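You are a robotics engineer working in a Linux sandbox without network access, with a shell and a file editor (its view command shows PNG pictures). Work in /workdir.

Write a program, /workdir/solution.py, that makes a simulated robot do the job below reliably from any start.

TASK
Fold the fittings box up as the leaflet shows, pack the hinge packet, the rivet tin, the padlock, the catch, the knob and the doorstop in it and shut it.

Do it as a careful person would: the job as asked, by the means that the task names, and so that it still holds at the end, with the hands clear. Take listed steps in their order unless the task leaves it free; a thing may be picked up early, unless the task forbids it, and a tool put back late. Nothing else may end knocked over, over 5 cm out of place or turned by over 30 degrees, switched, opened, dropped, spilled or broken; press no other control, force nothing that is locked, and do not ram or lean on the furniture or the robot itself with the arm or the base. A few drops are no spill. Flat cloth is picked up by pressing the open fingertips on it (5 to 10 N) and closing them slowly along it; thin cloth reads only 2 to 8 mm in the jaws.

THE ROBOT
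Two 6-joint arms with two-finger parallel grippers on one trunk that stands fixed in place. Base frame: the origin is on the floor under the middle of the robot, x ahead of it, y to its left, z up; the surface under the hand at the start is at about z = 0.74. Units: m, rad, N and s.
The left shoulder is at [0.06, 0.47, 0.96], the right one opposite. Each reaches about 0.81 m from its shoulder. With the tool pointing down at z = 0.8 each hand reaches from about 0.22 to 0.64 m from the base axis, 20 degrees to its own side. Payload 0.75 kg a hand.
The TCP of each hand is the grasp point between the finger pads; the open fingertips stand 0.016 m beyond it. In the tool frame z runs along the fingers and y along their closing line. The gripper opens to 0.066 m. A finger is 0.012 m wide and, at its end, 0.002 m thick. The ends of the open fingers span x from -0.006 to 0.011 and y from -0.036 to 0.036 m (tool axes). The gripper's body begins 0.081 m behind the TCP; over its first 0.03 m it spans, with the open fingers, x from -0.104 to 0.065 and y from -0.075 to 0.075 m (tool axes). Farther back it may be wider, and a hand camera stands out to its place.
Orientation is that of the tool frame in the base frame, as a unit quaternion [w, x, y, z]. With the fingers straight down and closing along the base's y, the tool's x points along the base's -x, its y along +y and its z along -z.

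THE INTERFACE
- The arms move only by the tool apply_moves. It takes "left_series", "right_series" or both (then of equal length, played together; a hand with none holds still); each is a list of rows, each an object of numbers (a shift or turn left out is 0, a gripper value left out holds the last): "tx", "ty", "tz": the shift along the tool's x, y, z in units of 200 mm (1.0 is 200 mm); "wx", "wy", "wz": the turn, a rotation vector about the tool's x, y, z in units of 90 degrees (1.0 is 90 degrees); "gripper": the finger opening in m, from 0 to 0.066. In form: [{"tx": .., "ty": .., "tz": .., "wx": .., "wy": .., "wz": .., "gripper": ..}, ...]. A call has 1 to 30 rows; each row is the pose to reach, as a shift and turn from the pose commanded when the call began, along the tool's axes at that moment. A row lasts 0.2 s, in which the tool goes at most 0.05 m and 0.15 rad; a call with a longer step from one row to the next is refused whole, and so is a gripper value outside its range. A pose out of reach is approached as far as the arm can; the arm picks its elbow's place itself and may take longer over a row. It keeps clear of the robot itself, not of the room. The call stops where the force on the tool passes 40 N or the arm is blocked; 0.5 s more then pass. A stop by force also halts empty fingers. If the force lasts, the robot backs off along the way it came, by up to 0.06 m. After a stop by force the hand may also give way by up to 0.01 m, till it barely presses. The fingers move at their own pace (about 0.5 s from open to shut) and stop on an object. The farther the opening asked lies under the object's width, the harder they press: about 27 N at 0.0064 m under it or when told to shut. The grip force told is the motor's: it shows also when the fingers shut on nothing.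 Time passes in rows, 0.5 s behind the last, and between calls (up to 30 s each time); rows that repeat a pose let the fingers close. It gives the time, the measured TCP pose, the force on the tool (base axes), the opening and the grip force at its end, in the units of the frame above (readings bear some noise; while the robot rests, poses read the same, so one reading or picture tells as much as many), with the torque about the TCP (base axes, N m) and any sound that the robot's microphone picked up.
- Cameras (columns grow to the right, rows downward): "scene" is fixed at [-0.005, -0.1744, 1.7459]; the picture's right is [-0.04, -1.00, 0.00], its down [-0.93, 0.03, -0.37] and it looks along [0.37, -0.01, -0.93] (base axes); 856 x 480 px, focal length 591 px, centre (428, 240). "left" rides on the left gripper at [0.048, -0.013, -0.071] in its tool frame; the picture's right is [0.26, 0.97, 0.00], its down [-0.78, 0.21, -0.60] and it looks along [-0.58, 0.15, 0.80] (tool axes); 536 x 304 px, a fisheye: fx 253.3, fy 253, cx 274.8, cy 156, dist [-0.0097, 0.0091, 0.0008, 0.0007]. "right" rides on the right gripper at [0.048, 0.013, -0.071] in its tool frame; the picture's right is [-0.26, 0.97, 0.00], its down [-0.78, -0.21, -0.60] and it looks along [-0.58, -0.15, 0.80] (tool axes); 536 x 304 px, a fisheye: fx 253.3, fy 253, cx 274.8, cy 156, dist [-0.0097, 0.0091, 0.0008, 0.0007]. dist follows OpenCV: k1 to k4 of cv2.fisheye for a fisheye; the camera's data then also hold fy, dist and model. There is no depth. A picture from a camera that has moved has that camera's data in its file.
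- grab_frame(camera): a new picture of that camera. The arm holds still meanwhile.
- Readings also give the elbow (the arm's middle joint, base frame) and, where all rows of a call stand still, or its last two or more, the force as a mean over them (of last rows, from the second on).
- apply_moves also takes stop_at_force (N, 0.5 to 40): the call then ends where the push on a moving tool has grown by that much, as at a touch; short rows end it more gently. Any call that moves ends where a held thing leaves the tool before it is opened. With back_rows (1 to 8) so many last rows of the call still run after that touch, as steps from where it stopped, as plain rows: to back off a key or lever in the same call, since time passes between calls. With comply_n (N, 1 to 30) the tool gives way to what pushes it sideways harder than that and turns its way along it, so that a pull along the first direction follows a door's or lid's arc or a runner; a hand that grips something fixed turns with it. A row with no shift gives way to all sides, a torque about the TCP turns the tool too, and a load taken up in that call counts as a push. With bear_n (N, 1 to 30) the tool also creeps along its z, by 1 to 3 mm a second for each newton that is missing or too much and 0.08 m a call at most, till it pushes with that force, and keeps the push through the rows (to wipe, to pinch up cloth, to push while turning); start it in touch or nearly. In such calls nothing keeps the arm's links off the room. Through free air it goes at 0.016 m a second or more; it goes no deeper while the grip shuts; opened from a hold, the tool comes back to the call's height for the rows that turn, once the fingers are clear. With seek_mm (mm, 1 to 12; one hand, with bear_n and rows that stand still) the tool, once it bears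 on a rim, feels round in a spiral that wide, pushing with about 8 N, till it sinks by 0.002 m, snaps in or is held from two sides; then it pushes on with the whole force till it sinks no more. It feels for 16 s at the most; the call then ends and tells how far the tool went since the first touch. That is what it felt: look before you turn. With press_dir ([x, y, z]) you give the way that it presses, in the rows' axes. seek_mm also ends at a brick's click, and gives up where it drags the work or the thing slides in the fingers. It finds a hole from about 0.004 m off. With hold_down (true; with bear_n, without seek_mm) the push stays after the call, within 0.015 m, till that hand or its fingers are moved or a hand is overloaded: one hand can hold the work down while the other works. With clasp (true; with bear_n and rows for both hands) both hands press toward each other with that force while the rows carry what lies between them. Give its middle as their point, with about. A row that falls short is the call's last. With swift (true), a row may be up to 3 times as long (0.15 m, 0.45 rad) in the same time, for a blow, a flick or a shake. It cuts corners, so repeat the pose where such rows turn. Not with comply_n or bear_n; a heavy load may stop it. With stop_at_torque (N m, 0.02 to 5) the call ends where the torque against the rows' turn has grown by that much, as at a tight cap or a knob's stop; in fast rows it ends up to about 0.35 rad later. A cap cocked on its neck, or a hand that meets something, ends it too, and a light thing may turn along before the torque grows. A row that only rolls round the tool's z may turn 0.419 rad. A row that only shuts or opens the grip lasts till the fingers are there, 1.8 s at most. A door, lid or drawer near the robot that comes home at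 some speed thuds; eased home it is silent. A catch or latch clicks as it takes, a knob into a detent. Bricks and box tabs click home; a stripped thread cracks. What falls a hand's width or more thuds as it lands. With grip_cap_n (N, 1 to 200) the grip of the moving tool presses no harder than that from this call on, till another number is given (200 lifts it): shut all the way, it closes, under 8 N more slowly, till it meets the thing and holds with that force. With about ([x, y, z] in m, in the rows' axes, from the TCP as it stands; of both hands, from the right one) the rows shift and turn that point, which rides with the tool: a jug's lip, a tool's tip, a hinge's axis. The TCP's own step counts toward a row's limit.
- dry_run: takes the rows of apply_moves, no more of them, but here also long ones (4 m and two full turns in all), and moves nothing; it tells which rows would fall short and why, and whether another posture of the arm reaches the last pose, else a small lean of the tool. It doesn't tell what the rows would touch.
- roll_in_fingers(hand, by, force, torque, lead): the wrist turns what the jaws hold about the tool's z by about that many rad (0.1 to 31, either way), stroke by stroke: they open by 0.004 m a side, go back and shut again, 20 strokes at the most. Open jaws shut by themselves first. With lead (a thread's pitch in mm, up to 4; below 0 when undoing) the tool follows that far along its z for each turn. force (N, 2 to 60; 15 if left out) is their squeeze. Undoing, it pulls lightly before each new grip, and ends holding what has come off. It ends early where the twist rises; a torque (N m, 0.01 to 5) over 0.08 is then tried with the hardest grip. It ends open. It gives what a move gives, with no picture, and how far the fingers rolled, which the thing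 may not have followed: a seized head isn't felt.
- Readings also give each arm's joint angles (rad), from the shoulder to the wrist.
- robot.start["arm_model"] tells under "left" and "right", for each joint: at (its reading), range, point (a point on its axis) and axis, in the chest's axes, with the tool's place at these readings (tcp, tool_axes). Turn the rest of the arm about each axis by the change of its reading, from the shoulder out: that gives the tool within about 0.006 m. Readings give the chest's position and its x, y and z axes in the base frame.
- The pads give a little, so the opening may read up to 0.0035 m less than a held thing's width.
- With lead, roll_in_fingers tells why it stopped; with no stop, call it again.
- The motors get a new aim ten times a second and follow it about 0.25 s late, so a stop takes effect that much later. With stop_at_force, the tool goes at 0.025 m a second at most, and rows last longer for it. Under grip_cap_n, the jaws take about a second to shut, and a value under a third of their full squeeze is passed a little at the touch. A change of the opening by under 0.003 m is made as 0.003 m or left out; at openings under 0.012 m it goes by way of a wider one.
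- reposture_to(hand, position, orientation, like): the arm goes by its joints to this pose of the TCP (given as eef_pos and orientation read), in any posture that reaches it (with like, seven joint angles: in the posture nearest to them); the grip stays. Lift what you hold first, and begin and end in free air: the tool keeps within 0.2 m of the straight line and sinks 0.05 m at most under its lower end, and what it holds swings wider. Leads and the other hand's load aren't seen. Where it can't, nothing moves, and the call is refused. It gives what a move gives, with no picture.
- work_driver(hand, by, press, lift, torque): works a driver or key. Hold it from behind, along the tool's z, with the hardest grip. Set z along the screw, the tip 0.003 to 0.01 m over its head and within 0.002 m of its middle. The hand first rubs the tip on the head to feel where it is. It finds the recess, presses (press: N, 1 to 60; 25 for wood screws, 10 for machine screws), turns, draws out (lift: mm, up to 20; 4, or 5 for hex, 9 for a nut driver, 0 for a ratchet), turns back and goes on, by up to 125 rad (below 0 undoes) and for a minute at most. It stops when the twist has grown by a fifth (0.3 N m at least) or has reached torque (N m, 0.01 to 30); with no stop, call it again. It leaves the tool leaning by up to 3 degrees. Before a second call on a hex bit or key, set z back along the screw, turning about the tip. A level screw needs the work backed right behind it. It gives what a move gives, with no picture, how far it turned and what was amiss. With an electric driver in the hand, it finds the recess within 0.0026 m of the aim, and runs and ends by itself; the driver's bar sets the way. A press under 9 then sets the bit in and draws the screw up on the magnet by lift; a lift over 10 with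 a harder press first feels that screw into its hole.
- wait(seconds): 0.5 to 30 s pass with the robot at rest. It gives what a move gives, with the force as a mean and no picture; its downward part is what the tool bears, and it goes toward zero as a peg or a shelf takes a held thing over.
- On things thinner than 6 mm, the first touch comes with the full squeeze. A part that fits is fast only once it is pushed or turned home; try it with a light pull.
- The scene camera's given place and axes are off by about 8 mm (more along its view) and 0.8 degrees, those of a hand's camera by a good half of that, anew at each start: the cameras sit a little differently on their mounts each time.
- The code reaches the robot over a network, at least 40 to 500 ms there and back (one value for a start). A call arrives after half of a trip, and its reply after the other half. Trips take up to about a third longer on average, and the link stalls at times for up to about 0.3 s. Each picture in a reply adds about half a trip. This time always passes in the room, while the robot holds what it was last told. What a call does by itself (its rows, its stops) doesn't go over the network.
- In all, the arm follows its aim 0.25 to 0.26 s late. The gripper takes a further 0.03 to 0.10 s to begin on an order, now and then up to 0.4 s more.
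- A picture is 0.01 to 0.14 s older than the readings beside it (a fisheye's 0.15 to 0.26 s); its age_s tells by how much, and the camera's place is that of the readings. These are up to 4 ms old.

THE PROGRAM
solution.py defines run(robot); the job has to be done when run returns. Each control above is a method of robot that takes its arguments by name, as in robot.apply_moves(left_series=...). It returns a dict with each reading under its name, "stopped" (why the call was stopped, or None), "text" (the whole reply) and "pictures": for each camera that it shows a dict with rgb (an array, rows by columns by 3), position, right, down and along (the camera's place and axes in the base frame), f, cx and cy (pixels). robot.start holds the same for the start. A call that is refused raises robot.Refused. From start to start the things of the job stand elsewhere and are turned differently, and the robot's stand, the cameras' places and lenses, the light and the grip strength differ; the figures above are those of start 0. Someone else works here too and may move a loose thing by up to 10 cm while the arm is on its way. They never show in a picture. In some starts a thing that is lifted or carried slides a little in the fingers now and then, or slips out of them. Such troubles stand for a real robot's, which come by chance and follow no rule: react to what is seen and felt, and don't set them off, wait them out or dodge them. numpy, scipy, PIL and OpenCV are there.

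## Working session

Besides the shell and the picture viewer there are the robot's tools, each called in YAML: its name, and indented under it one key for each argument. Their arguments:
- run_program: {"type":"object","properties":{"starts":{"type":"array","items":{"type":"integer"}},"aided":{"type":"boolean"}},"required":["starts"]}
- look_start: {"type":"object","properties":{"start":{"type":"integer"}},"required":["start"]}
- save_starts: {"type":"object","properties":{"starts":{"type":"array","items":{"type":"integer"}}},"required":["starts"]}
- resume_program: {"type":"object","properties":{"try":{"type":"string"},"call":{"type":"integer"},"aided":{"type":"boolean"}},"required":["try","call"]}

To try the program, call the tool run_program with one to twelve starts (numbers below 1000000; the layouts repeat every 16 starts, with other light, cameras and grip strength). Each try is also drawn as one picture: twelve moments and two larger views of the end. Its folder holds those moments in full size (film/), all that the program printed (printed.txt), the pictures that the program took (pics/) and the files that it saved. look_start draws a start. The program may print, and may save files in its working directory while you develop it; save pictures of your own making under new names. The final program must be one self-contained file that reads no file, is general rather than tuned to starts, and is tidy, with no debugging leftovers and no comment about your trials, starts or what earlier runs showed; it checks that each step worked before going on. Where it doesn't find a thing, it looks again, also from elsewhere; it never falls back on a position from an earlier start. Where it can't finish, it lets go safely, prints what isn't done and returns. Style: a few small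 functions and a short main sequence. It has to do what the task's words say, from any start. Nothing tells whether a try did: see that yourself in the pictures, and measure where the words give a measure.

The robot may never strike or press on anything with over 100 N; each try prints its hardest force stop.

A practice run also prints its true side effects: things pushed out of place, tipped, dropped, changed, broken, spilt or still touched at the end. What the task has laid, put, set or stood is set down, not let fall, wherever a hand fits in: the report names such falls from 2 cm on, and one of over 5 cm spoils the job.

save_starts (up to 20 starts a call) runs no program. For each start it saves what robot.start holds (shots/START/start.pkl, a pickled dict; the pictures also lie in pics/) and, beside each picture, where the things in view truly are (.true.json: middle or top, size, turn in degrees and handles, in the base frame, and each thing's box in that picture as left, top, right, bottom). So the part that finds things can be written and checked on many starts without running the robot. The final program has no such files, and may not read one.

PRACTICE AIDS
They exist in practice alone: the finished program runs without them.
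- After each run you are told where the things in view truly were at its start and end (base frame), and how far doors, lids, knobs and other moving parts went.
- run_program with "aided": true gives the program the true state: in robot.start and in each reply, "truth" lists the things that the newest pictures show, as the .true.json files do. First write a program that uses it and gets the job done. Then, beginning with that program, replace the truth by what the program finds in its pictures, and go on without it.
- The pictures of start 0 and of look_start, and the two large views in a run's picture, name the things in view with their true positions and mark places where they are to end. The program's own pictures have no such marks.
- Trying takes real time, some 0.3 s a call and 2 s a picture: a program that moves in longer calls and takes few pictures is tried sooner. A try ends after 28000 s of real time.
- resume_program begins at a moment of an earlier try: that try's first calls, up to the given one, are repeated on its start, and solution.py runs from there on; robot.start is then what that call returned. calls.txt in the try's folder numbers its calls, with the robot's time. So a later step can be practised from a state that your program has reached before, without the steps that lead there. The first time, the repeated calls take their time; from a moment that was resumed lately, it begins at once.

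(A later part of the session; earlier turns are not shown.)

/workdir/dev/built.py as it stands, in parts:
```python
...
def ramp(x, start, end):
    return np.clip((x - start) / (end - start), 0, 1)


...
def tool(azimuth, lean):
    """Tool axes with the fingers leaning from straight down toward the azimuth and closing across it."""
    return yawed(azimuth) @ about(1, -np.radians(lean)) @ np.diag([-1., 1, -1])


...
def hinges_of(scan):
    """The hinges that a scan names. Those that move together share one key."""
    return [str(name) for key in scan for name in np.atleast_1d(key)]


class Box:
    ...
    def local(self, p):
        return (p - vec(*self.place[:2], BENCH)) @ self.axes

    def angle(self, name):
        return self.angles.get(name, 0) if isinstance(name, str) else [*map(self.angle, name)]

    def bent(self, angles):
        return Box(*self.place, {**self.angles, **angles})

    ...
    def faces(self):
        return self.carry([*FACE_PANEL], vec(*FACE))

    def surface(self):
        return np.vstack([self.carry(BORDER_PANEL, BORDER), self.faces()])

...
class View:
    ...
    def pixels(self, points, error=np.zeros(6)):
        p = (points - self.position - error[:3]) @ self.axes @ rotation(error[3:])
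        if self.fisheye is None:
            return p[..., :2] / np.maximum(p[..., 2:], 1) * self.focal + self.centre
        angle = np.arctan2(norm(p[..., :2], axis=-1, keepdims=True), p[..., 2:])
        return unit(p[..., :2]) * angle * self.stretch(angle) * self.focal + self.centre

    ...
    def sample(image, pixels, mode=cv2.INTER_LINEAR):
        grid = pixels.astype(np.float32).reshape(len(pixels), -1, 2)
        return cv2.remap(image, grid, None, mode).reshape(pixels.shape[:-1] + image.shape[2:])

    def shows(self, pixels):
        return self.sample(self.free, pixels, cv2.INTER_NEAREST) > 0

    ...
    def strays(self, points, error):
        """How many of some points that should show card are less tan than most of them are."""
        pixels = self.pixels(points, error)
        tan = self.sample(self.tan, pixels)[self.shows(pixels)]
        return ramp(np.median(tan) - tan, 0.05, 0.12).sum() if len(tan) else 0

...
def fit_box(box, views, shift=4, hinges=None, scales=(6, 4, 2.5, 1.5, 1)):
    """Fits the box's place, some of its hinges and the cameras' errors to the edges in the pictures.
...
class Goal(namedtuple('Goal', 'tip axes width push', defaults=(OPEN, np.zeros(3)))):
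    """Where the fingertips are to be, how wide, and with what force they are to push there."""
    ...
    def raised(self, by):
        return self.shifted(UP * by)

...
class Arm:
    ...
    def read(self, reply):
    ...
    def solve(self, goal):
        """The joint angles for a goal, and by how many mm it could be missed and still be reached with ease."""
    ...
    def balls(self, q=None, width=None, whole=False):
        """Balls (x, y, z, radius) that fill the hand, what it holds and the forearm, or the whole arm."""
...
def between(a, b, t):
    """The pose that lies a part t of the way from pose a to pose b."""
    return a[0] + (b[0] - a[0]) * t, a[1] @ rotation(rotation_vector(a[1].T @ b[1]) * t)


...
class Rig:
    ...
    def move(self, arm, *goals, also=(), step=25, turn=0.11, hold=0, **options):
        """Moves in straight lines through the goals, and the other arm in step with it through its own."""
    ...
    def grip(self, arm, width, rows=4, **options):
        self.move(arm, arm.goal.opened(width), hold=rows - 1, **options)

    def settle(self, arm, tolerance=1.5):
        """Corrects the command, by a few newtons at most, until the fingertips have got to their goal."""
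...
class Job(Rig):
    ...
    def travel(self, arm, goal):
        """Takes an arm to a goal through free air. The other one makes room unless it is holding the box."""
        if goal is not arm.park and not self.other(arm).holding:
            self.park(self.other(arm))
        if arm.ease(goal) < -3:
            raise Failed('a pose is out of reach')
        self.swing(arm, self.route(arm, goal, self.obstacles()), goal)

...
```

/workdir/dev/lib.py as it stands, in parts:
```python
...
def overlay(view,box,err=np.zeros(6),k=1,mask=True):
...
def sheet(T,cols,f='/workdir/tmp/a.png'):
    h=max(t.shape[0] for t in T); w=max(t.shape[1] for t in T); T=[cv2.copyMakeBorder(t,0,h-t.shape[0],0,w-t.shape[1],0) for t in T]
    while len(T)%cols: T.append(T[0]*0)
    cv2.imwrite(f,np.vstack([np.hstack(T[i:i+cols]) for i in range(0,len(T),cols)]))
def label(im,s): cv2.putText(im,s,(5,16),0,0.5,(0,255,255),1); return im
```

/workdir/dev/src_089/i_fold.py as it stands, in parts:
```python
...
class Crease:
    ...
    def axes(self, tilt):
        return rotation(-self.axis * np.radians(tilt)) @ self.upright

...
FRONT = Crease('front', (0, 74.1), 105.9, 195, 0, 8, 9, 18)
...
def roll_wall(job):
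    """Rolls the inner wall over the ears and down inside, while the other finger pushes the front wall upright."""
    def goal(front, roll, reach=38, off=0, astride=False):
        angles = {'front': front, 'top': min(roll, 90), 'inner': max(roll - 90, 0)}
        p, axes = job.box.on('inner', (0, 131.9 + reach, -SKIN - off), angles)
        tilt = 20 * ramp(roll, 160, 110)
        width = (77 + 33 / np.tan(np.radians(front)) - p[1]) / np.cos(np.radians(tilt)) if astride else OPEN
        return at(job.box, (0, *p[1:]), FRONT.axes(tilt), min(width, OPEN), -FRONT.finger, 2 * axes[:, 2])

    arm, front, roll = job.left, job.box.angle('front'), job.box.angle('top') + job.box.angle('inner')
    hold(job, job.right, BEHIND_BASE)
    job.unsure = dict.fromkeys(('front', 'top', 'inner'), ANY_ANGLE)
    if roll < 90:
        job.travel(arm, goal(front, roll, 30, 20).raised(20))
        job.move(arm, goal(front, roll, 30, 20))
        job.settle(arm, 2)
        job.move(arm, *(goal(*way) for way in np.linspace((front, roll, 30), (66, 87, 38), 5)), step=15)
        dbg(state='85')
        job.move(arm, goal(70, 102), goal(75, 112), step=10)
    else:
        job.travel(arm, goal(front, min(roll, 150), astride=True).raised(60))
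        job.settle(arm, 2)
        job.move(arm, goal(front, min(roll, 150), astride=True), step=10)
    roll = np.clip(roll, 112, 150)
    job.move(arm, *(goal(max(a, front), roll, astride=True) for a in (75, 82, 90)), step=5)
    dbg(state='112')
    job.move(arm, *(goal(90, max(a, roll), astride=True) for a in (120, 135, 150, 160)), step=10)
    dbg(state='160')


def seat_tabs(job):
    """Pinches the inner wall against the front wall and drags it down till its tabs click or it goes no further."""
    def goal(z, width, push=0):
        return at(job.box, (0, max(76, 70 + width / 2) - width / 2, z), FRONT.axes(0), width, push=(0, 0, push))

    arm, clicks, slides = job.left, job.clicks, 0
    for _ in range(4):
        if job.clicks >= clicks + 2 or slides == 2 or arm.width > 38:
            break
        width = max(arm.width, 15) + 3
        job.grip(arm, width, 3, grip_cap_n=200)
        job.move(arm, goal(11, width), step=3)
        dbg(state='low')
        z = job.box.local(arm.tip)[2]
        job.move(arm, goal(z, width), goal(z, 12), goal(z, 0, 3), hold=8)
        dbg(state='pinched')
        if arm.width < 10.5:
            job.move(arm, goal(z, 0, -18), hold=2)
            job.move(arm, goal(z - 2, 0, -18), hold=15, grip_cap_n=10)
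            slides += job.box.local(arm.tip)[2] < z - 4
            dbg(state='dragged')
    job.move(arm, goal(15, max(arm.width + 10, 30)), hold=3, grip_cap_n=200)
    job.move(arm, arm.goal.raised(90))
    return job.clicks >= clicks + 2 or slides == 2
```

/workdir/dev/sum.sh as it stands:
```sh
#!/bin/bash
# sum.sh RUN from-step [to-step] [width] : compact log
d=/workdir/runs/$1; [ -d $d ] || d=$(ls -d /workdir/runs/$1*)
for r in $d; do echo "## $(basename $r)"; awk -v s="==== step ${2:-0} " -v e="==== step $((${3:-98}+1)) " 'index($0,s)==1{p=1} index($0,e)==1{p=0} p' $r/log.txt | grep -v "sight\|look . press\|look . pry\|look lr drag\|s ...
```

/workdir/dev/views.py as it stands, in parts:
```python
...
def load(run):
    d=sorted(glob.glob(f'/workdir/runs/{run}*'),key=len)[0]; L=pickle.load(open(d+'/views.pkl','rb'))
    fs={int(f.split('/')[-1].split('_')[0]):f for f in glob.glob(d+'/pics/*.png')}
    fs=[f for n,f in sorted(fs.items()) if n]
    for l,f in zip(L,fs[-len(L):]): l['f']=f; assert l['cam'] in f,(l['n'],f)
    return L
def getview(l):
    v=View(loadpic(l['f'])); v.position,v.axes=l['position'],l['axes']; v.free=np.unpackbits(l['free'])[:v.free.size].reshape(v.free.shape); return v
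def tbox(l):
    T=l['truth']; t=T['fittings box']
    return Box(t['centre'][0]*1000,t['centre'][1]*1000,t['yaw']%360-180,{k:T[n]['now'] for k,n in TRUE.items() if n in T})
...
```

```bash
cd /workdir; python3 - <<'E'
p='src/i_fold.py'; s=open(p).read()
old=s[s.index("    if roll < 90:\n"):s.index("    job.move(arm, *(goal(max(a, front), roll, astride=True)")]
new='''    if front < 75:
        first, *later = np.maximum([(66, 87), (70, 102), (75, 112)], [(front, roll + more) for more in (8, 12, 18)])
        job.travel(arm, goal(front, roll, 30, 20).raised(20))
        job.move(arm, goal(front, roll, 30, 20))
        job.settle(arm, 2)
        job.move(arm, *(goal(*way) for way in np.linspace((front, roll, 30), (*first, 38), 5)), step=15)
        dbg(state='85')
        job.move(arm, *(goal(*way) for way in later), step=10)
    else:
        job.travel(arm, goal(front, min(roll, 150), astride=True).raised(60))
        job.settle(arm, 2)
        job.move(arm, goal(front, min(roll, 150), astride=True), step=10)
    roll = np.clip(roll + 18, 112, 150)
'''
s=s.replace(old,new)
old=s[s.index("def seat_tabs"):]
new='''def seat_tabs(job):
    """Pinches the inner wall against the front wall and drags it down till its tabs click or it goes no further."""
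    def goal(v, z, width, push=0):
        return at(job.box, (0, v, z), FRONT.axes(0), width, push=(0, 0, push))

    arm, clicks, slides = job.left, job.clicks, 0
    for _ in range(4):
        if job.clicks >= clicks + 2 or slides == 2 or arm.width > 38:
            break
        low = goal(62, 9, 33, -2) if arm.width > 15 else goal(70, 11, 18)  # only a low pinch makes the tabs slide
        job.grip(arm, low.width, 3, grip_cap_n=200)
        job.move(arm, low, step=3)
        dbg(state='low')
        z = job.box.local(arm.tip)[2]
        job.move(arm, goal(70, z, low.width), goal(70, z, 12), goal(76, z, 0, 3), hold=8)
        dbg(state='pinched')
        if arm.width < 10.5:
            job.move(arm, goal(76, z, 0, -18), hold=2)
            job.move(arm, goal(76, z - 2, 0, -18), hold=15, grip_cap_n=10)
            slides += job.box.local(arm.tip)[2] < z - 4
            dbg(state='dragged')
    job.move(arm, goal(70, 15, max(arm.width + 10, 30)), hold=3, grip_cap_n=200)
    job.move(arm, arm.goal.raised(90))
    return job.clicks >= clicks + 2 or slides == 2
'''
s=s.replace(old,new)
open(p,'w').write(s)
E
for r in runs/089_*; do echo -n "$(basename $r | cut -c10-) "; awk '/==== step 2 /{p=1} /==== step 3 /{p=0} p' $r/log.txt | grep "state bent\|look lr bend" | sed -E 's/.*state bent \[[^]]*\] (.*) l\[[^]]*\](e\[[^]]*\]).*/B \1 \2/; s/.*look lr bend ([0-9.]+) \[[^]]*\] \[[^]]*\] (.*)/-> \2;/' | sed -E 's/ +/ /g; s/ (ffe|nfe|fbe|nbe)=-?[0-9](\/-?[0-9])?\b//g' | tr '\n' ' '; echo; done | cut -c1-330
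```

```text
63 B fs=142 ffe=-15 fbe=-15 e[5 3 4] -> fs=81/83; B fs=83 ns=144 nfe=-22 nbe=-22 e[ 4 -1 3] -> ns=86/84; 
72 B fs=142 ffe=-16 fbe=-16 e[4 1 5] -> fs=82/84; B fs=83 ns=147 nfe=-28 nbe=-28 e[5 1 3] -> ns=87/86/-12/-12; 
75 B fs=139 e[5 2 6] -> fs=81/82; B fs=81 ns=144 nfe=-23 nbe=-23 e[ 3 -1 4] -> ns=84/85; 
76 B fs=140 ffe=-12 fbe=-11 e[2 4 6] -> fs=80/82; B fs=82 ns=143 nfe=-19 nbe=-19 e[ 3 -1 1] B fs=140 ns=83 ffe=-10 fbe=-10 e[ 0 -1 9] -> fs=81/83; 
77 B fs=139 e[4 3 9] -> fs=81/82; B fs=81 ns=144 nfe=-22 nbe=-22 e[4 0 4] -> ns=86/85; 
78 B fs=143 ffe=-19 fbe=-19 e[4 1 5] -> fs=82/84; B fs=84 ns=145 nfe=-24 nbe=-24 e[1 0 2] -> ns=85/85/-10/-10; 
79 B fs=140 ffe=-12 fbe=-12 e[5 3 6] -> fs=82/82; B fs=82 ns=146 nfe=-26 nbe=-26 e[2 0 2] -> ns=86/85/-10/-10; 
80 B fs=138 e[3 2 8] -> fs=82/81; B fs=81 ns=146 nfe=-27 nbe=-27 e[ 4 -1 4] -> ns=87/86/-11/-11; 
81 B fs=139 ffe=-10 fbe=-10 e[1 0 9] -> fs=81/82; B fs=82 ns=145 nfe=-24 nbe=-24 e[4 0 3] -> ns=86/85/-10/-10; 
82 B fs=138 e[4 3 8] -> fs=81/81; B fs=80 ns=145 nfe=-24 nbe=-24 e[ 4 -1 4] -> ns=86/85; 
83 B fs=138 e[4 2 8] -> fs=81/81; B fs=80 ns=146 nfe=-27 nbe=-27 e[2 0 3] -> ns=85/86/-11/-11; 
84 B fs=139 e[5 3 7] -> fs=82/82; B fs=81 ns=144 nfe=-21 nbe=-21 e[ 2 -1 4] -> ns=85/84; 
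```

```bash
cd /workdir/dev; cat > t13.py <<'E'
from lib import *
job,n,truth=pickle.load(open('/workdir/runs/089_start76/ck2.pkl','rb'))
L,R=job.arms
job.box=Box(415,75,0,{'far side':85,'near side':85})
rb=R.balls(R.solve(ON_BASE.goal(job.box,R))[0],40,whole=True)
tree=cKDTree(np.vstack([job.box.surface(),job.solids]))
for c in SIDES:
    a=c.goal(job.box,0.58*150-18,depth=14).raised(35)
    for dv,lean,z in ((0,None,85),(25,30,85),(30,25,85),(40,20,85),(25,30,75)):
        b=at(job.box,c.point-80*c.outward+(0,dv,z),c.upright if lean is None else tool(-90,lean))
        G=[];C=[];E=[]
        for t in np.linspace(0,1,6):
            q,e=L.solve(Goal(*between(a,b,t))); bl=L.balls(q,66); G.append(gap(bl,rb)); C.append((tree.query(bl[:,:3])[0]-bl[:,3]).min()); E.append(e)
        print(c.name,dv,lean,z,np.round(G),np.round(C),round(min(E)))
    G=[gap(L.balls(L.solve(c.goal(job.box,x,depth=14))[0],c.goal(job.box,x,depth=14).width),rb) for x in (30,60,90,120,150,157)]; print(np.round(G))
E
python3 t13.py; ./sum.sh 089_start77 10 10; ./sum.sh 089_start78 10 10;  ./sum.sh 089_start79 10 10; ./sum.sh 089_start72 8 8
```

```text
far side 0 None 85 [27. 18. 12.  9. 10. 15.] [23. 22. 27. 36. 47. 29.] 45
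far side 25 30 85 [27. 23. 22. 24. 30. 32.] [23. 22. 27. 36. 47. 33.] 45
far side 30 25 85 [27. 23. 21. 24. 30. 27.] [23. 22. 27. 36. 47. 31.] 45
far side 40 20 85 [27. 23. 23. 26. 27. 23.] [23. 22. 27. 36. 46. 32.] 45
far side 25 30 75 [27. 23. 22. 24. 27. 24.] [23. 20. 23. 31. 41. 33.] 45
[38. 28. 27. 26. 17. 15.]
near side 0 None 85 [ 13.   2.  -7. -11.  -9.  -3.] [-25. -25. -23. -15. -10.   6.] 116
near side 25 30 85 [13.  9. 11. 17. 26. 32.] [-25. -37. -22. -24. -15.   5.] 128
near side 30 25 85 [13.  9. 10. 16. 25. 27.] [-25. -39. -23. -21. -18.   2.] 135
near side 40 20 85 [13. 10. 12. 19. 22. 23.] [-25. -38. -25. -21. -18.   3.] 138
near side 25 30 75 [13.  9. 11. 17. 22. 24.] [-25. -36. -22. -23. -15.   5.] 124
[30. 21. 12. 20. 14. 13.]
## 089_start77
==== step 10 call 498 t1024 cpu67 00:58 the flap
511 t1048 look lr take_flap 0.35 [387 17 1] [-2.9 5.3 1.6] B=40/40 P=4/4
512 t1052 state scooped [390 12 -1] B=40 P=4 nw=98 l[-7 70 58]e[-1 0 0]w40F[ 0 -1 16] r[ 8 -236 144]e[ 0 -1 -3]w40F[ 1 -2 4]
515 t1056 state pinched [390 12 -1] B=40 P=7 nw=98 l[-7 70 58]e[-1 0 0]w40F[ 2 -1 16] r[ 8 -231 132]e[ 1 -1 -3]w2F[2 0 4]
518 t1067 state bent [389 12 -1] B=40 P=115 nw=98 l[-6 70 58]e[-1 0 0]w40F[ 2 -1 17] r[ 7 -221 103]e[ 0 2 -5]w2F[-6 -6 3]
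523 t1072 look lr swing_flap 0.36 [386 18 0] [-3.3 5.7 0.7] B=38/40 P=-27/63
524 t1077 FAILED the flap does not stay bent ['fold_flap:1875'] l[-4 71 82]e[ 0 1 -1]w40F[ 0 0 -7] r[ 9 -194 199]e[1 1 2]w36F[ 2 1 -5]
531 t1091 item padlock [ 562 -296 740 94] 0.54 [-5.9 9.4 0. -5. ]
531 t1091 look S review 0.51 [382 18 -1] [-7.5 6.4 0.2] B=60/38 P=-16/63 fw=111/98
541 t1121 look S inspect 0.42 [383 18 0] [-5.7 6.5 0.7] B=56/38 P=9/63 fw=111/98 nw=93/98
553 t1152 look lr take_flap 0.29 [388 22 1] [0.2 8.8 2.4] B=53/38 P=30/63 fw=113/98
554 t1157 state scooped [388 14 -1] B=38 P=63 nw=98 l[-5 69 58]e[0 1 0]w40F[ 1 -1 16] r[ 12 -182 185]e[-1 -3 -2]w40F[0 1 5]
557 t1161 state pinched [388 14 -1] B=38 P=63 nw=98 l[-5 69 58]e[-1 1 0]w40F[ 1 0 16] r[ 12 -185 175]e[-1 -2 1]w0F[10 9 -1]
560 t1170 state bent [388 14 -1] B=38 P=63 nw=98 l[-6 69 58]e[-1 1 0]w40F[ 1 -1 16] r[ 13 -221 106]e[ 0 -1 -2]w0F[-4 -6 1]
565 t1176 look lr swing_flap 0.28 [386 21 1] [-1.5 6.7 1.8] B=18/38 P=72/61 fw=112/98
## 089_start78
==== step 10 call 480 t946 cpu59 00:56 the flap
491 t966 look lr take_flap 0.38 [387 20 0] [ 0.7 5.5 -0.1] B=40/39 P=0/4
492 t969 state scooped [386 15 0] B=39 P=4 nw=98 l[ 0 70 58]e[0 1 0]w40F[ 0 -1 17] r[ 4 -235 144]e[ 0 0 -1]w40F[-2 -1 4]
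495 t973 state pinched [386 15 0] B=39 P=6 nw=98 l[ 0 70 58]e[-1 1 0]w40F[ 0 0 17] r[ 3 -230 133]e[-1 0 -2]w2F[0 1 3]
498 t984 state bent [385 15 0] B=39 P=115 nw=98 l[ 0 69 58]e[-1 0 0]w40F[ 1 -2 18] r[ 5 -223 106]e[ 0 0 -2]w2F[-5 -7 2]
503 t989 look lr swing_flap 0.38 [384 16 1] [-0.9 1.1 1.1] B=37/39 P=-17/61
504 t994 FAILED the flap does not stay bent ['fold_flap:1875'] l[ 3 69 83]e[1 0 0]w40F[-1 -1 -8] r[ 5 -194 198]e[-1 1 0]w36F[ 3 4 -5]
511 t1008 item padlock [ 576 -212 740 15] 0.48 [ -9.6 6.6 0. -10. ]
511 t1008 look S review 0.48 [378 21 -2] [-7. 6. -1.9] B=50/41 P=28/61 fw=106/97 nw=92/98
521 t1037 look S inspect 0.44 [383 19 0] [-1.7 4.1 -0.3] P=47/61 fw=103/97
532 t1065 look lr take_flap 0.39 [386 20 0] [ 0.7 5. -0.3] B=40/41 P=61/61 nw=92/98
533 t1070 state scooped [385 15 0] B=41 P=61 nw=98 l[-1 68 59]e[ 0 -1 0]w40F[ 0 -1 17] r[ 3 -205 153]e[-1 -1 -2]w40F[0 1 4]
536 t1074 state pinched [385 16 0] B=41 P=63 nw=98 l[-2 67 59]e[ 0 -1 0]w40F[ 0 0 19] r[ 6 -215 143]e[ 2 -2 -1]w2F[ 9 11 0]
539 t1081 state bent [384 14 -1] B=41 P=117 nw=98 l[-2 69 59]e[-1 -1 0]w40F[ 0 1 18] r[ 5 -219 105]e[-2 3 -3]w2F[-5 -7 1]
544 t1087 look lr swing_flap 0.41 [383 14 0] [-1.1 -0.7 -0.1] B=39/41 P=71/65 nw=92/98
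## 089_start79
==== step 10 call 525 t968 cpu64 00:56 the flap
537 t988 look lr take_flap 0.41 [384 22 -1] [-3.2 3.2 0.2] B=40/40 P=3/4
538 t990 state scooped [387 19 -1] B=40 P=4 nw=97 l[-3 69 57]e[ 1 1 -1]w40F[-1 0 17] r[ 2 -236 147]e[ 1 0 -1]w40F[-1 -1 4]
541 t994 state pinched [387 19 -1] B=40 P=5 nw=97 l[-3 68 57]e[ 1 1 -1]w40F[ 0 1 18] r[ 1 -231 135]e[ 0 1 -1]w2F[0 2 3]
544 t1004 state bent [386 18 -2] B=40 P=115 nw=97 l[-3 69 57]e[ 1 0 -1]w40F[ 0 0 18] r[ 2 -221 105]e[-3 3 -3]w2F[-6 -9 2]
549 t1010 look lr swing_flap 0.43 [382 19 -1] [-4.7 0.4 0.3] B=39/40 P=72/63
## 089_start72
==== step 8 call 532 t1200 cpu75 01:00 the back wall
537 t1208 look lr take_flap 0.46 [387 8 0] [ 2.4 -2.8 -1. ] B=0/-0 P=25/30
538 t1211 state scooped [385 11 1] P=30 l[ 1 60 57]e[-1 -1 -1]w40F[ 0 1 17] r[ 0 -289 17]e[ 0 -1 0]w40F[-4 -2 5]
541 t1216 state pinched [385 44 1] P=30 l[-8 32 42]e[ -9 4 -16]w40F[ 3 -1 3] r[ 2 -297 100]e[ 1 -1 4]w0F[-1 0 3]
544 t1225 state bent [385 44 1] P=30 l[-9 33 40]e[-10 5 -18]w40F[0 1 2] r[ 3 -89 214]e[-2 0 -1]w0F[ -9 -13 -4]
549 t1231 look lr swing_flap 0.45 [386 41 0] [ 1.5 -2.8 -0.9] B=-1/-0 P=30/30
549 t1231 FAILED the back wall does not stay up ['fold_back:1862'] l[-10 33 39]e[-11 5 -19]w40F[0 0 2] r[ 3 -298 187]e[ 2 -1 1]w36F[ 1 2 -7]
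557 t1254 look S review 0.47 [385 39 0] [ 0.1 -4.9 -1.4]
567 t1286 look S inspect 0.49 [386 41 0] [ 0.6 -2.6 -1.2] B=0/-0 L=-0/0
567 t1286 look S inspect 0.49 [386 41 0] [ 0.5 -2.6 -1.2] P=30/30
567 t1286 look S inspect 0.49 [386 41 0] [ 0.6 -2.6 -1.2] B=0/-0 L=-0/0
580 t1335 look lr take_flap 0.45 [388 42 1] [ 3.4 -2.2 1. ] B=-1/-1 P=29/30
581 t1338 state scooped [385 44 0] P=30 l[ 0 64 57]e[ 0 1 -1]w40F[ 1 0 19] r[ 11 -286 17]e[ 0 2 -1]w40F[-6 -2 6]
584 t1343 state pinched [385 44 1] L=12 P=28 l[ 1 65 57]e[ 0 1 -1]w40F[ 0 2 20] r[ 9 -263 99]e[ 2 -1 2]w2F[4 1 2]
587 t1353 state bent [385 44 0] L=10 P=5 l[ 0 64 57]e[ 0 1 -1]w40F[ 0 0 19] r[ 13 -70 213]e[ 4 -15 -2]w2F[ -3 -12 1]
592 t1359 look lr swing_flap 0.44 [387 41 -1] [ 1.7 -3.1 -1.6] B=39/-1 P=11/14
```

```bash
cd /workdir/dev; python3 - <<'E'
from views import *
T=[]
for run,ns in (('089_start77',(522,523,510,511)),('089_start78',(502,503))):
    L=load(run)
    for l in L:
        if l['n'] in ns:
            v=getview(l); b=l['fit']; T.append(label(overlay(v,Box(*b[0],b[1]),mask=False),f"{run} {l['n']} {l['cam']}"))
sheet(T,3)
E
```

```text
(no output)
```

View /workdir/tmp/a.png

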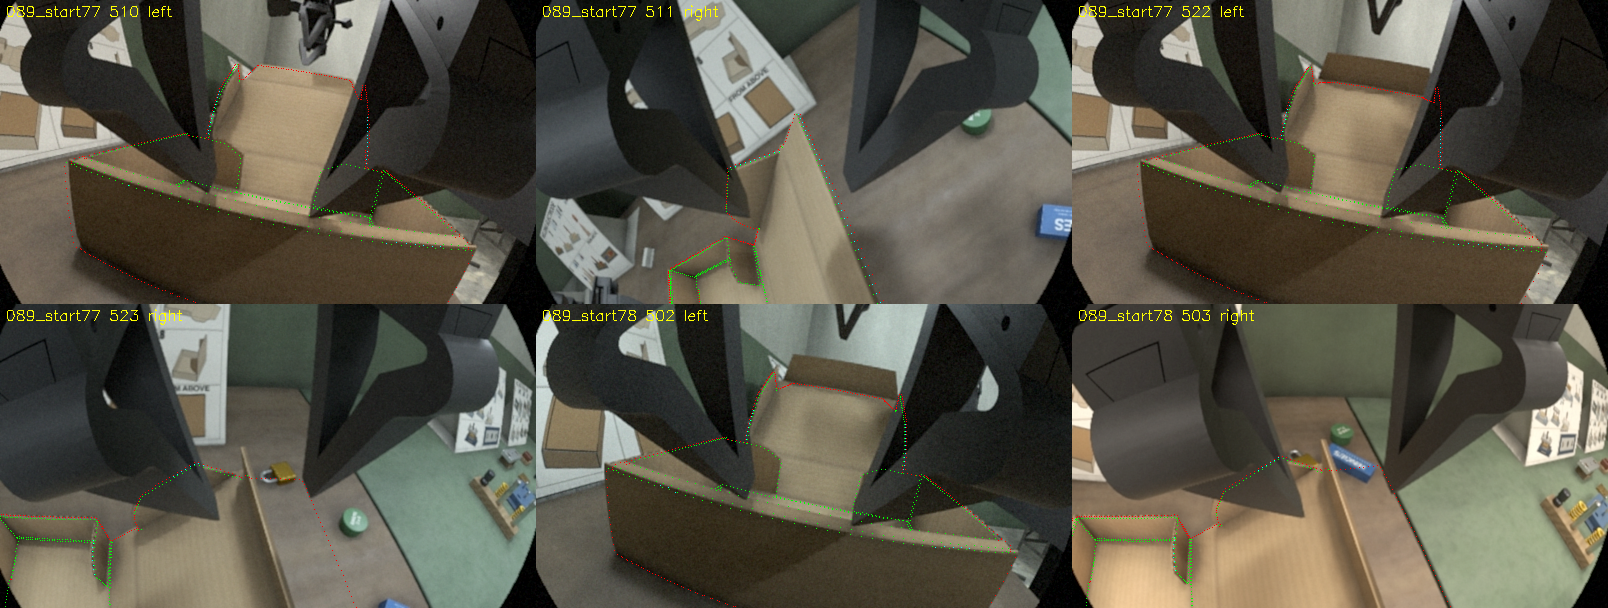

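```bash
cd /workdir/dev; cat > t14.py <<'E'
from views import *
import lib
for d in sorted(glob.glob('/workdir/runs/08[89]_*')):
    run=d.split('/')[-1]
    try: L=load(run)
    except Exception: continue
    G=[l for l in L if l['caller']=='swing_flap' and l['cam']!='scene']
    for a,b in zip(G[::2],G[1::2]):
        t=tbox(b)
        if t.angle('flap')<45: continue
        views=[getview(a),getview(b)]; views[0].doubt=(2,0.02)
        box=Box(*b['box'][0],b['box'][1]); out=[]
        loose={n:3 for n,x in box.angles.items() if x and n not in WALLS}; loose.update(back=7,flap=7)
        for g in (4,20,45,62,75):
            f=fit_box(box.bent({'back':39,'flap':g}),views,4,loose,scales=(6,3,1.5,1))
            st=sum(v.strays(f.box.faces(),e) for v,e in zip(views,f.cameras))
            out.append(f"{f.box.angle('back'):.0f},{f.box.angle('flap'):.0f}:{f.score:.0f}({st:.0f})")
        print(run[4:],b['n'],f"true {t.angle('back'):.0f},{t.angle('flap'):.0f}",*out)
E
python3 t14.py
```

```text
start64 638 true 38,64 41,27:-132(356) 40,36:-127(358) 39,52:-63(362) 39,67:-28(326) 39,67:-28(326)
start66 666 true 40,63 42,21:-114(311) 41,36:-110(313) 40,57:-43(312) 40,70:-15(284) 40,71:-11(283)
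start67 569 true 39,63 42,17:-175(380) 41,29:-175(391) 40,37:-134(406) 39,71:-92(361) 39,69:-94(360)
start63 561 true 39,64 40,34:-124(363) 39,43:-81(357) 38,59:-50(359) 39,70:-22(326) 39,74:-27(333)
start72 686 true 38,64 42,17:-88(334) 40,29:-89(341) 38,65:-21(325) 38,71:-4(308) 39,73:-8(307)
start75 601 true 39,60 42,16:-89(305) 40,32:-88(318) 38,56:-35(310) 38,70:-8(276) 38,74:-4(274)
start76 495 true 39,60 42,17:-74(291) 41,34:-68(294) 40,59:12(282) 40,59:15(280) 36,75:-9(284)
start77 523 true 40,63 43,16:-111(329) 41,31:-98(322) 39,56:-57(339) 39,70:-44(313) 39,68:-36(315)
start77 565 true 38,61 37,8:-123(323) 34,29:-155(352) 32,61:-48(317) 32,69:-85(317) 33,82:-86(310)
start78 503 true 39,61 36,-11:92(78) 44,14:-22(234) 40,52:18(232) 40,69:55(186) 40,68:38(191)
start78 544 true 41,65 43,9:-42(257) 43,11:-41(253) 39,56:56(196) 39,71:99(146) 39,79:82(151)
start79 549 true 40,63 41,23:-139(392) 40,32:-143(400) 38,52:-82(417) 39,72:-61(379) 38,70:-48(378)
start80 531 true 40,63 42,24:-110(361) 41,28:-105(363) 39,48:-32(363) 39,66:7(319) 39,68:13(315)
start82 593 true 40,62 43,20:-88(343) 41,35:-93(361) 40,50:-33(363) 40,67:9(320) 40,67:8(320)
start83 521 true 39,60 37,-18:-170(380) 42,30:-110(351) 40,42:-79(368) 40,66:-43(328) 40,70:-43(329)
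start84 590 true 40,59 40,26:-72(303) 40,32:-70(303) 37,50:-10(308) 37,71:27(269) 37,72:21(269)
```

```bash
cd /workdir/dev; cat > t15.py <<'E'
from views import *
import lib
def variants(v,pts,e):
    px=v.pixels(pts,e); ok=v.shows(px)
    if not ok.any(): return np.zeros(6)
    tan=v.sample(v.tan,px)[ok]; br=v.sample(v.bright,px)[ok]
    lit=np.median(tan[br>=np.median(br)]); lit2=np.median(tan[br>=np.percentile(br,70)])
    f=lambda ref,a=0.05,b=0.12: ramp(ref-tan,a,b).sum()
    return np.array([f(np.median(tan)),f(np.percentile(tan,25)),f(lit),f(min(lit,np.median(tan))),f(min(lit2,np.median(tan))),f(min(lit2,np.median(tan)),0.07,0.15)])
def rec(f,views,names):
    st=sum(variants(v,f.box.faces(),e) for v,e in zip(views,f.cameras))
    return dict(base=f.score+0.8*st[0],st=st,angles=f.box.angle(names),share=f.share)
out=[]
for d in sorted(glob.glob('/workdir/runs/08[89]_*'))[::-1][int(sys.argv[1])::2]:
    run=d.split('/')[-1]
    try: L=load(run)
    except Exception: continue
    groups={}
    for l in L:
        if l.get('hinge') and l['cam']!='scene' and l['caller'] not in('review','inspect'): groups.setdefault(l['group'],[]).append(l)
    for g,ls in groups.items():
        l=ls[-1]; scan=l['hinge']; box=Box(*l['box'][0],l['box'][1]); t=tbox(l); names=hinges_of(scan)
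        guesses=box.variants(dict(scan))
        if len(guesses)<2 or l['caller']=='pry' and g%3: continue
        views=[getview(x) for x in ls]
        for v,x in zip(views,ls):
            if len(ls)==2 and x['arms'][x['cam']]['tip'][2]<BENCH+62 and l['caller'] not in('drag',): v.doubt=(2,0.02)
        locked=box.angle('inner')==100
        free=dict.fromkeys(names,7); loose={**{n:3 for n,x in box.angles.items() if x and not(locked and n in WALLS)},**free}
        R=[]
        for q in guesses:
            r=fit_box(q,views,4,free,scales=(6,2.5)); f=fit_box(r.box if len(guesses)>3 else q,views,4,loose,scales=(6,3,1.5,1))
            R.append((rec(r,views,names),rec(f,views,names)))
        out.append(dict(run=run,n=g,caller=l['caller'],names=names,true=t.angle(names),R=R))
    pickle.dump(out,open(f'/workdir/tmp/st{sys.argv[1]}.pkl','wb'))
E
export OMP_NUM_THREADS=1 OPENBLAS_NUM_THREADS=1; (nohup python3 t15.py 0 >../tmp/t15a.log 2>&1 &) ; (nohup python3 t15.py 1 >../tmp/t15b.log 2>&1 &); cd ..; for r in 089_start82 089_start83 089_start77 089_start80; do dev/sum.sh $r 12 12 190 | grep -v "item\|inspect"; done; grep -h "state pinched" runs/08[89]*/log.txt | grep " P=" | grep -o "r\[[^F]*F" | grep -o "w[0-9]*F" | sort | uniq -c
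```

```text
## 089_start82
==== step 12 call 702 t1314 cpu83 01:03 shutting the lid
712 t1334 state raised [381 17 -1] B=90 L=45 P=62 nw=96 l[ 1 66 59]e[-1 2 0]w40F[ 0 2 24] r[ 3 -21 109]e[ 1 -3 -4]w40F[-6 -9 5]
721 t1346 look lr tip_lid 0.47 [382 16 -1] [ 0.4 -1.9 -0.2] L=60/59 P=64/62
725 t1352 state touched [382 18 -1] B=90 L=62 P=69 nw=96 l[ 3 45 104]e[-2 -2 1]w43F[ 9 -13 -3] r[-4 -5 97]e[-5 2 2]w40F[ 7 8 -6]
730 t1358 state backed [382 21 -1] B=90 L=61 P=75 nw=96 l[ 3 43 105]e[-2 -1 2]w43F[ 8 -10 -1] r[ -1 -83 42]e[-1 1 0]w66F[ 8 6 -9]
732 t1360 state [ 64. 100.] [382 21 -1] B=89 L=65 P=112 nw=96 l[ 3 34 99]e[-2 -4 2]w34F[11 -7 -2] r[ -1 -82 43]e[-1 2 1]w66F[ 6 2 -6]
 miss [-1.9 -5.2 1.9]
734 t1362 state (64, 119) [382 21 -1] B=90 L=60 P=127 nw=96 l[ 3 30 102]e[-2 -5 6]w29F[10 -7 0] r[ -1 -82 44]e[-1 2 2]w66F[ 5 2 -9]
 miss [-1.6 -5.5 6. ]
736 t1365 state (78, 116) [381 21 -1] B=90 L=73 P=129 nw=96 l[ 3 37 73]e[-2 -6 6]w28F[1 0 4] r[ -1 -80 45]e[-3 3 2]w66F[ 4 2 -8]
 miss [-2.2 -7.3 6.4]
738 t1368 state freed [380 23 -1] B=90 L=78 P=71 nw=96 l[ 5 63 65]e[-3 -2 2]w66F[ 8 -10 -3] r[ -2 -81 45]e[-4 5 3]w66F[ 5 2 -6]
740 t1368 look l dbg 0.45 [382 18 -1] [ 1.8 -5.2 -0.4] L=78/78 P=64/71
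741 t1370 state down [381 22 -1] B=90 L=85 P=41 nw=96 l[ 5 66 51]e[-1 0 7]w66F[-5 6 20] r[ -2 -80 45]e[-4 4 3]w66F[ 3 1 -7]
744 t1378 state home [381 22 -1] B=90 L=86 P=40 nw=96 l[ 6 66 50]e[-1 0 7]w66F[-4 4 25] r[ -2 -80 47]e[-3 5 5]w66F[ 2 2 -5]
755 t1398 look S review 0.54 [381 23 -1] [ 0.9 -2.3 0. ]
764 t1422 FAILED the lid does not stay shut ['shut:1895'] r[ -58 -204 95]e[-1 0 -1]w66F[-5 -8 1]
770 t1436 look S review 0.54 [381 23 -1] [ 1.1 -1.8 0. ] fw=91/97
788 t1488 state raised [380 26 -1] B=90 L=56 P=60 nw=96 l[ 1 60 57]e[-1 -2 -1]w39F[ 2 -3 21] r[ 2 -64 63]e[-1 -3 -3]w39F[-7 -9 4]
796 t1499 look lr tip_lid 0.36 [382 23 0] [ 2. -3.6 -0.4] L=58/58 P=60/60 fw=91/97
799 t1504 state touched [380 27 0] B=84 L=67 P=65 nw=96 l[ 4 41 107]e[-3 -2 -2]w44F[ 1 -1 5] r[ 0 -59 69]e[-1 2 4]w40F[ 4 2 -6]
802 t1508 state backed [380 27 -1] B=88 L=63 P=71 nw=96 l[ 3 41 106]e[-3 -2 -3]w44F[0 0 6] r[ 5 -83 43]e[2 0 0]w66F[-9 -9 5]
804 t1510 state [ 64. 100.] [380 30 -1] B=88 L=68 P=118 nw=96 l[ 3 33 96]e[-3 -4 0]w35F[10 -6 -2] r[ 3 -82 44]e[0 4 2]w66F[ 0 -4 1]
 miss [-2.8 -7.8 -0.2]
806 t1512 state (64, 119) [380 30 -1] B=88 L=68 P=129 nw=96 l[ 3 33 99]e[-2 -4 4]w29F[ 7 -4 -2] r[ 3 -82 44]e[0 3 2]w66F[ 0 -5 0]
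 miss [-2.3 -4.1 3.6]
808 t1514 state (78, 116) [380 31 -1] B=88 L=78 P=123 nw=96 l[ 3 39 70]e[-2 -5 3]w29F[1 1 5] r[ 3 -82 44]e[0 4 2]w66F[ 0 -4 0]
 miss [-1.9 -5.3 2.8]
810 t1517 state freed [379 33 -1] B=90 L=78 P=97 nw=96 l[ 5 62 64]e[-2 -2 1]w66F[ 9 -10 -4] r[ 0 -81 45]e[-4 7 3]w66F[-4 -5 0]
812 t1517 look l dbg 0.42 [381 31 -1] [ 1.5 -1.6 -0.1] L=74/78 P=97/97 fw=91/97
813 t1519 state down [379 33 -1] B=90 L=91 P=89 nw=96 l[ 5 67 41]e[-2 2 -3]w66F[ 2 -3 5] r[ 0 -81 45]e[-4 8 3]w66F[-5 -3 1]
816 t1527 state home [379 33 -1] B=90 L=92 P=88 nw=96 l[ 4 68 38]e[-3 4 -6]w66F[ 0 -2 13] r[ -1 -80 45]e[-5 8 3]w66F[-2 -3 0]
827 t1547 look S review 0.71 [379 34 -1] [ 0.8 -2.5 0.4] nbe=84/89 fw=90/97
## 089_start83
==== step 12 call 644 t1173 cpu73 01:00 shutting the lid
652 t1191 state raised [388 5 -2] B=90 L=45 P=60 nw=97 l[-4 71 56]e[ 0 4 -2]w40F[ 2 1 21] r[ -4 -17 111]e[ 1 -1 -3]w40F[ -8 -10 5]
659 t1201 look lr tip_lid 0.39 [385 6 -2] [-4. 2.2 0.1] L=62/62 P=60/60
662 t1206 state touched [389 4 -2] B=90 L=65 P=68 nw=97 l[-1 49 99]e[-2 -4 0]w44F[ 9 -13 -2] r[-6 0 93]e[-1 1 -3]w40F[-5 -5 4]
665 t1209 state backed [390 6 -2] B=90 L=64 P=70 nw=97 l[-2 48 99]e[-1 -4 0]w44F[ 8 -9 -1] r[ -6 -78 42]e[-1 1 -1]w66F[-8 -9 6]
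667 t1211 state [ 64. 100.] [390 7 -2] B=90 L=65 P=109 nw=97 l[-1 39 98]e[-1 -4 1]w35F[ 9 -6 -3] r[ -6 -77 42]e[-1 3 0]w66F[-2 -5 0]
 miss [-0.9 -5.5 0.8]
669 t1213 state (64, 119) [390 7 -2] B=90 L=65 P=125 nw=97 l[ -1 37 100]e[ 0 -3 4]w28F[ 9 -4 -2] r[ -6 -77 42]e[-1 3 0]w66F[-3 -5 1]
 miss [-0.2 -3. 3.9]
671 t1216 state (78, 116) [389 7 -2] B=90 L=75 P=120 nw=97 l[-1 44 71]e[-1 -4 4]w28F[2 0 5] r[ -5 -77 42]e[-1 3 0]w66F[-1 -4 -1]
 miss [-0.5 -4.3 4.5]
673 t1218 state freed [388 11 -2] B=90 L=78 P=98 nw=97 l[ 0 64 64]e[-1 -2 1]w66F[ 9 -11 -4] r[ -7 -77 43]e[-5 6 1]w66F[-2 -3 -1]
675 t1218 look l dbg 0.37 [380 10 -2] [-8. -1. 0.3] L=77/78 P=89/98
676 t1221 state down [388 11 -2] B=90 L=91 P=89 nw=97 l[ 1 68 40]e[-1 2 -3]w66F[0 0 4] r[ -7 -77 43]e[-5 7 1]w66F[-2 -2 0]
679 t1229 state home [388 12 -2] B=90 L=92 P=88 nw=97 l[-1 69 37]e[-2 4 -6]w66F[ 0 0 13] r[ -8 -77 44]e[-5 7 1]w66F[-2 -2 0]
690 t1249 look S review 0.67 [385 9 -1] [-1.6 -6.1 -0.3] B=95/88 L=83/93
## 089_start77
==== step 12 call 678 t1404 cpu87 01:05 shutting the lid
687 t1426 state raised [390 16 -1] B=90 L=45 P=61 nw=98 l[-6 73 58]e[ 1 2 -1]w40F[-2 3 22] r[ -5 -15 110]e[ 0 -3 -3]w40F[-7 -8 4]
696 t1440 look lr tip_lid 0.45 [385 22 0] [-5. 5.1 0.5] L=60/60 P=62/61 fw=106/98
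700 t1448 state touched [390 17 -1] B=90 L=62 P=66 nw=98 l[ -4 52 105]e[-3 -2 3]w44F[ 4 -5 2] r[-8 3 98]e[-3 2 2]w40F[ 3 3 -5]
706 t1455 state backed [391 20 -1] B=90 L=61 P=72 nw=98 l[ -4 51 104]e[-2 0 2]w44F[ 3 -2 2] r[ -7 -77 42]e[-2 0 0]w66F[ 7 6 -8]
708 t1458 state [ 64. 100.] [391 20 -1] B=89 L=64 P=108 nw=98 l[ -5 42 102]e[-3 -4 5]w35F[ 9 -7 -2] r[ -7 -76 44]e[-1 1 2]w66F[ 9 1 -8]
 miss [-2.6 -4.8 4.9]
710 t1460 state (64, 119) [391 20 -1] B=89 L=64 P=124 nw=98 l[ -4 39 104]e[-2 -4 8]w28F[ 8 -4 -2] r[ -6 -76 45]e[-1 1 2]w66F[ 7 2 -8]
 miss [-2. -3.4 7.7]
712 t1463 state (78, 116) [391 20 -1] B=88 L=76 P=120 nw=98 l[-5 46 74]e[-2 -4 7]w29F[3 1 6] r[ -6 -76 45]e[-1 1 3]w66F[ 2 0 -7]
 miss [-1.6 -3.5 7.4]
714 t1467 state freed [391 20 -2] B=90 L=76 P=98 nw=98 l[-6 69 68]e[-2 -2 4]w66F[ 9 -11 -4] r[ -8 -74 46]e[-4 3 4]w66F[ 2 1 -7]
716 t1467 look l dbg 0.43 [386 25 0] [-5.1 4.5 0.5] L=77/76 P=99/98 fw=105/98
717 t1470 state down [391 21 -1] B=90 L=90 P=90 nw=98 l[-5 72 43]e[-2 2 -1]w66F[-1 1 6] r[ -9 -74 47]e[-3 3 5]w66F[ 1 0 -6]
720 t1479 state home [390 21 -1] B=90 L=92 P=88 nw=98 l[-6 77 38]e[-5 6 -6]w66F[ 3 -3 11] r[ -8 -72 49]e[-4 6 7]w66F[ 2 1 -5]
731 t1501 look S review 0.71 [386 22 0] [-4.3 0.1 0.6] B=96/88 L=85/92 fw=106/98
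## 089_start80
==== step 12 call 639 t1251 cpu73 01:02 shutting the lid
647 t1269 state raised [377 22 0] B=90 L=45 P=63 nw=97 l[ 2 64 58]e[-1 1 0]w40F[-2 4 24] r[ 3 -23 109]e[ 0 -3 -4]w40F[ -9 -10 5]
655 t1280 look lr tip_lid 0.48 [380 21 0] [ 1.6 -1.8 0.3] L=60/60 P=64/63
657 t1284 state touched [378 23 0] B=90 L=65 P=67 nw=97 l[ 3 47 97]e[-2 0 -6]w43F[ 8 -10 0] r[-1 -6 96]e[-3 2 0]w40F[ 5 4 -5]
663 t1292 state backed [379 26 0] B=90 L=65 P=70 nw=97 l[ 4 45 98]e[-1 2 -5]w43F[ 6 -7 -1] r[ 1 -83 43]e[0 0 1]w66F[-1 -1 -8]
665 t1294 state [ 64. 100.] [379 26 0] B=89 L=66 P=108 nw=97 l[ 3 36 96]e[-2 -3 0]w35F[ 9 -7 -3] r[ 2 -82 45]e[1 1 3]w66F[-1 -4 -8]
 miss [-2.3 -3.7 -0.4]
667 t1296 state (64, 119) [379 26 0] B=89 L=66 P=126 nw=97 l[ 2 32 99]e[-2 -3 3]w28F[ 9 -4 -3] r[ 3 -82 45]e[2 1 3]w66F[ 0 -3 -7]
 miss [-2. -3.1 2.6]
669 t1298 state (78, 116) [379 26 0] B=90 L=76 P=122 nw=97 l[ 2 38 70]e[-2 -5 3]w29F[2 2 5] r[ 3 -82 46]e[2 2 4]w66F[ 0 -3 -7]
 miss [-1.5 -5.4 3.3]
671 t1301 state freed [378 27 0] B=90 L=79 P=97 nw=97 l[ 3 63 62]e[-3 -2 -1]w66F[ 8 -11 -4] r[ 2 -80 48]e[0 4 6]w66F[ 0 -1 -6]
673 t1301 look l dbg 0.39 [376 25 -1] [-2.2 -2.1 -0.5] B=83/90 L=83/79 P=77/97
674 t1304 state down [378 27 0] B=90 L=92 P=89 nw=97 l[ 3 66 39]e[-3 2 -4]w66F[ 0 -2 6] r[ 2 -79 49]e[0 6 7]w66F[ 0 0 -5]
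677 t1312 state home [378 27 0] B=90 L=92 P=88 nw=97 l[ 2 68 37]e[-4 3 -6]w66F[ 2 -3 13] r[ 2 -77 51]e[0 8 9]w66F[ 1 1 -5]
688 t1333 look S review 0.70 [379 26 0] [ 1.6 -2.4 0.2] P=79/87 nbe=80/90
      2 w0F
     57 w2F
```

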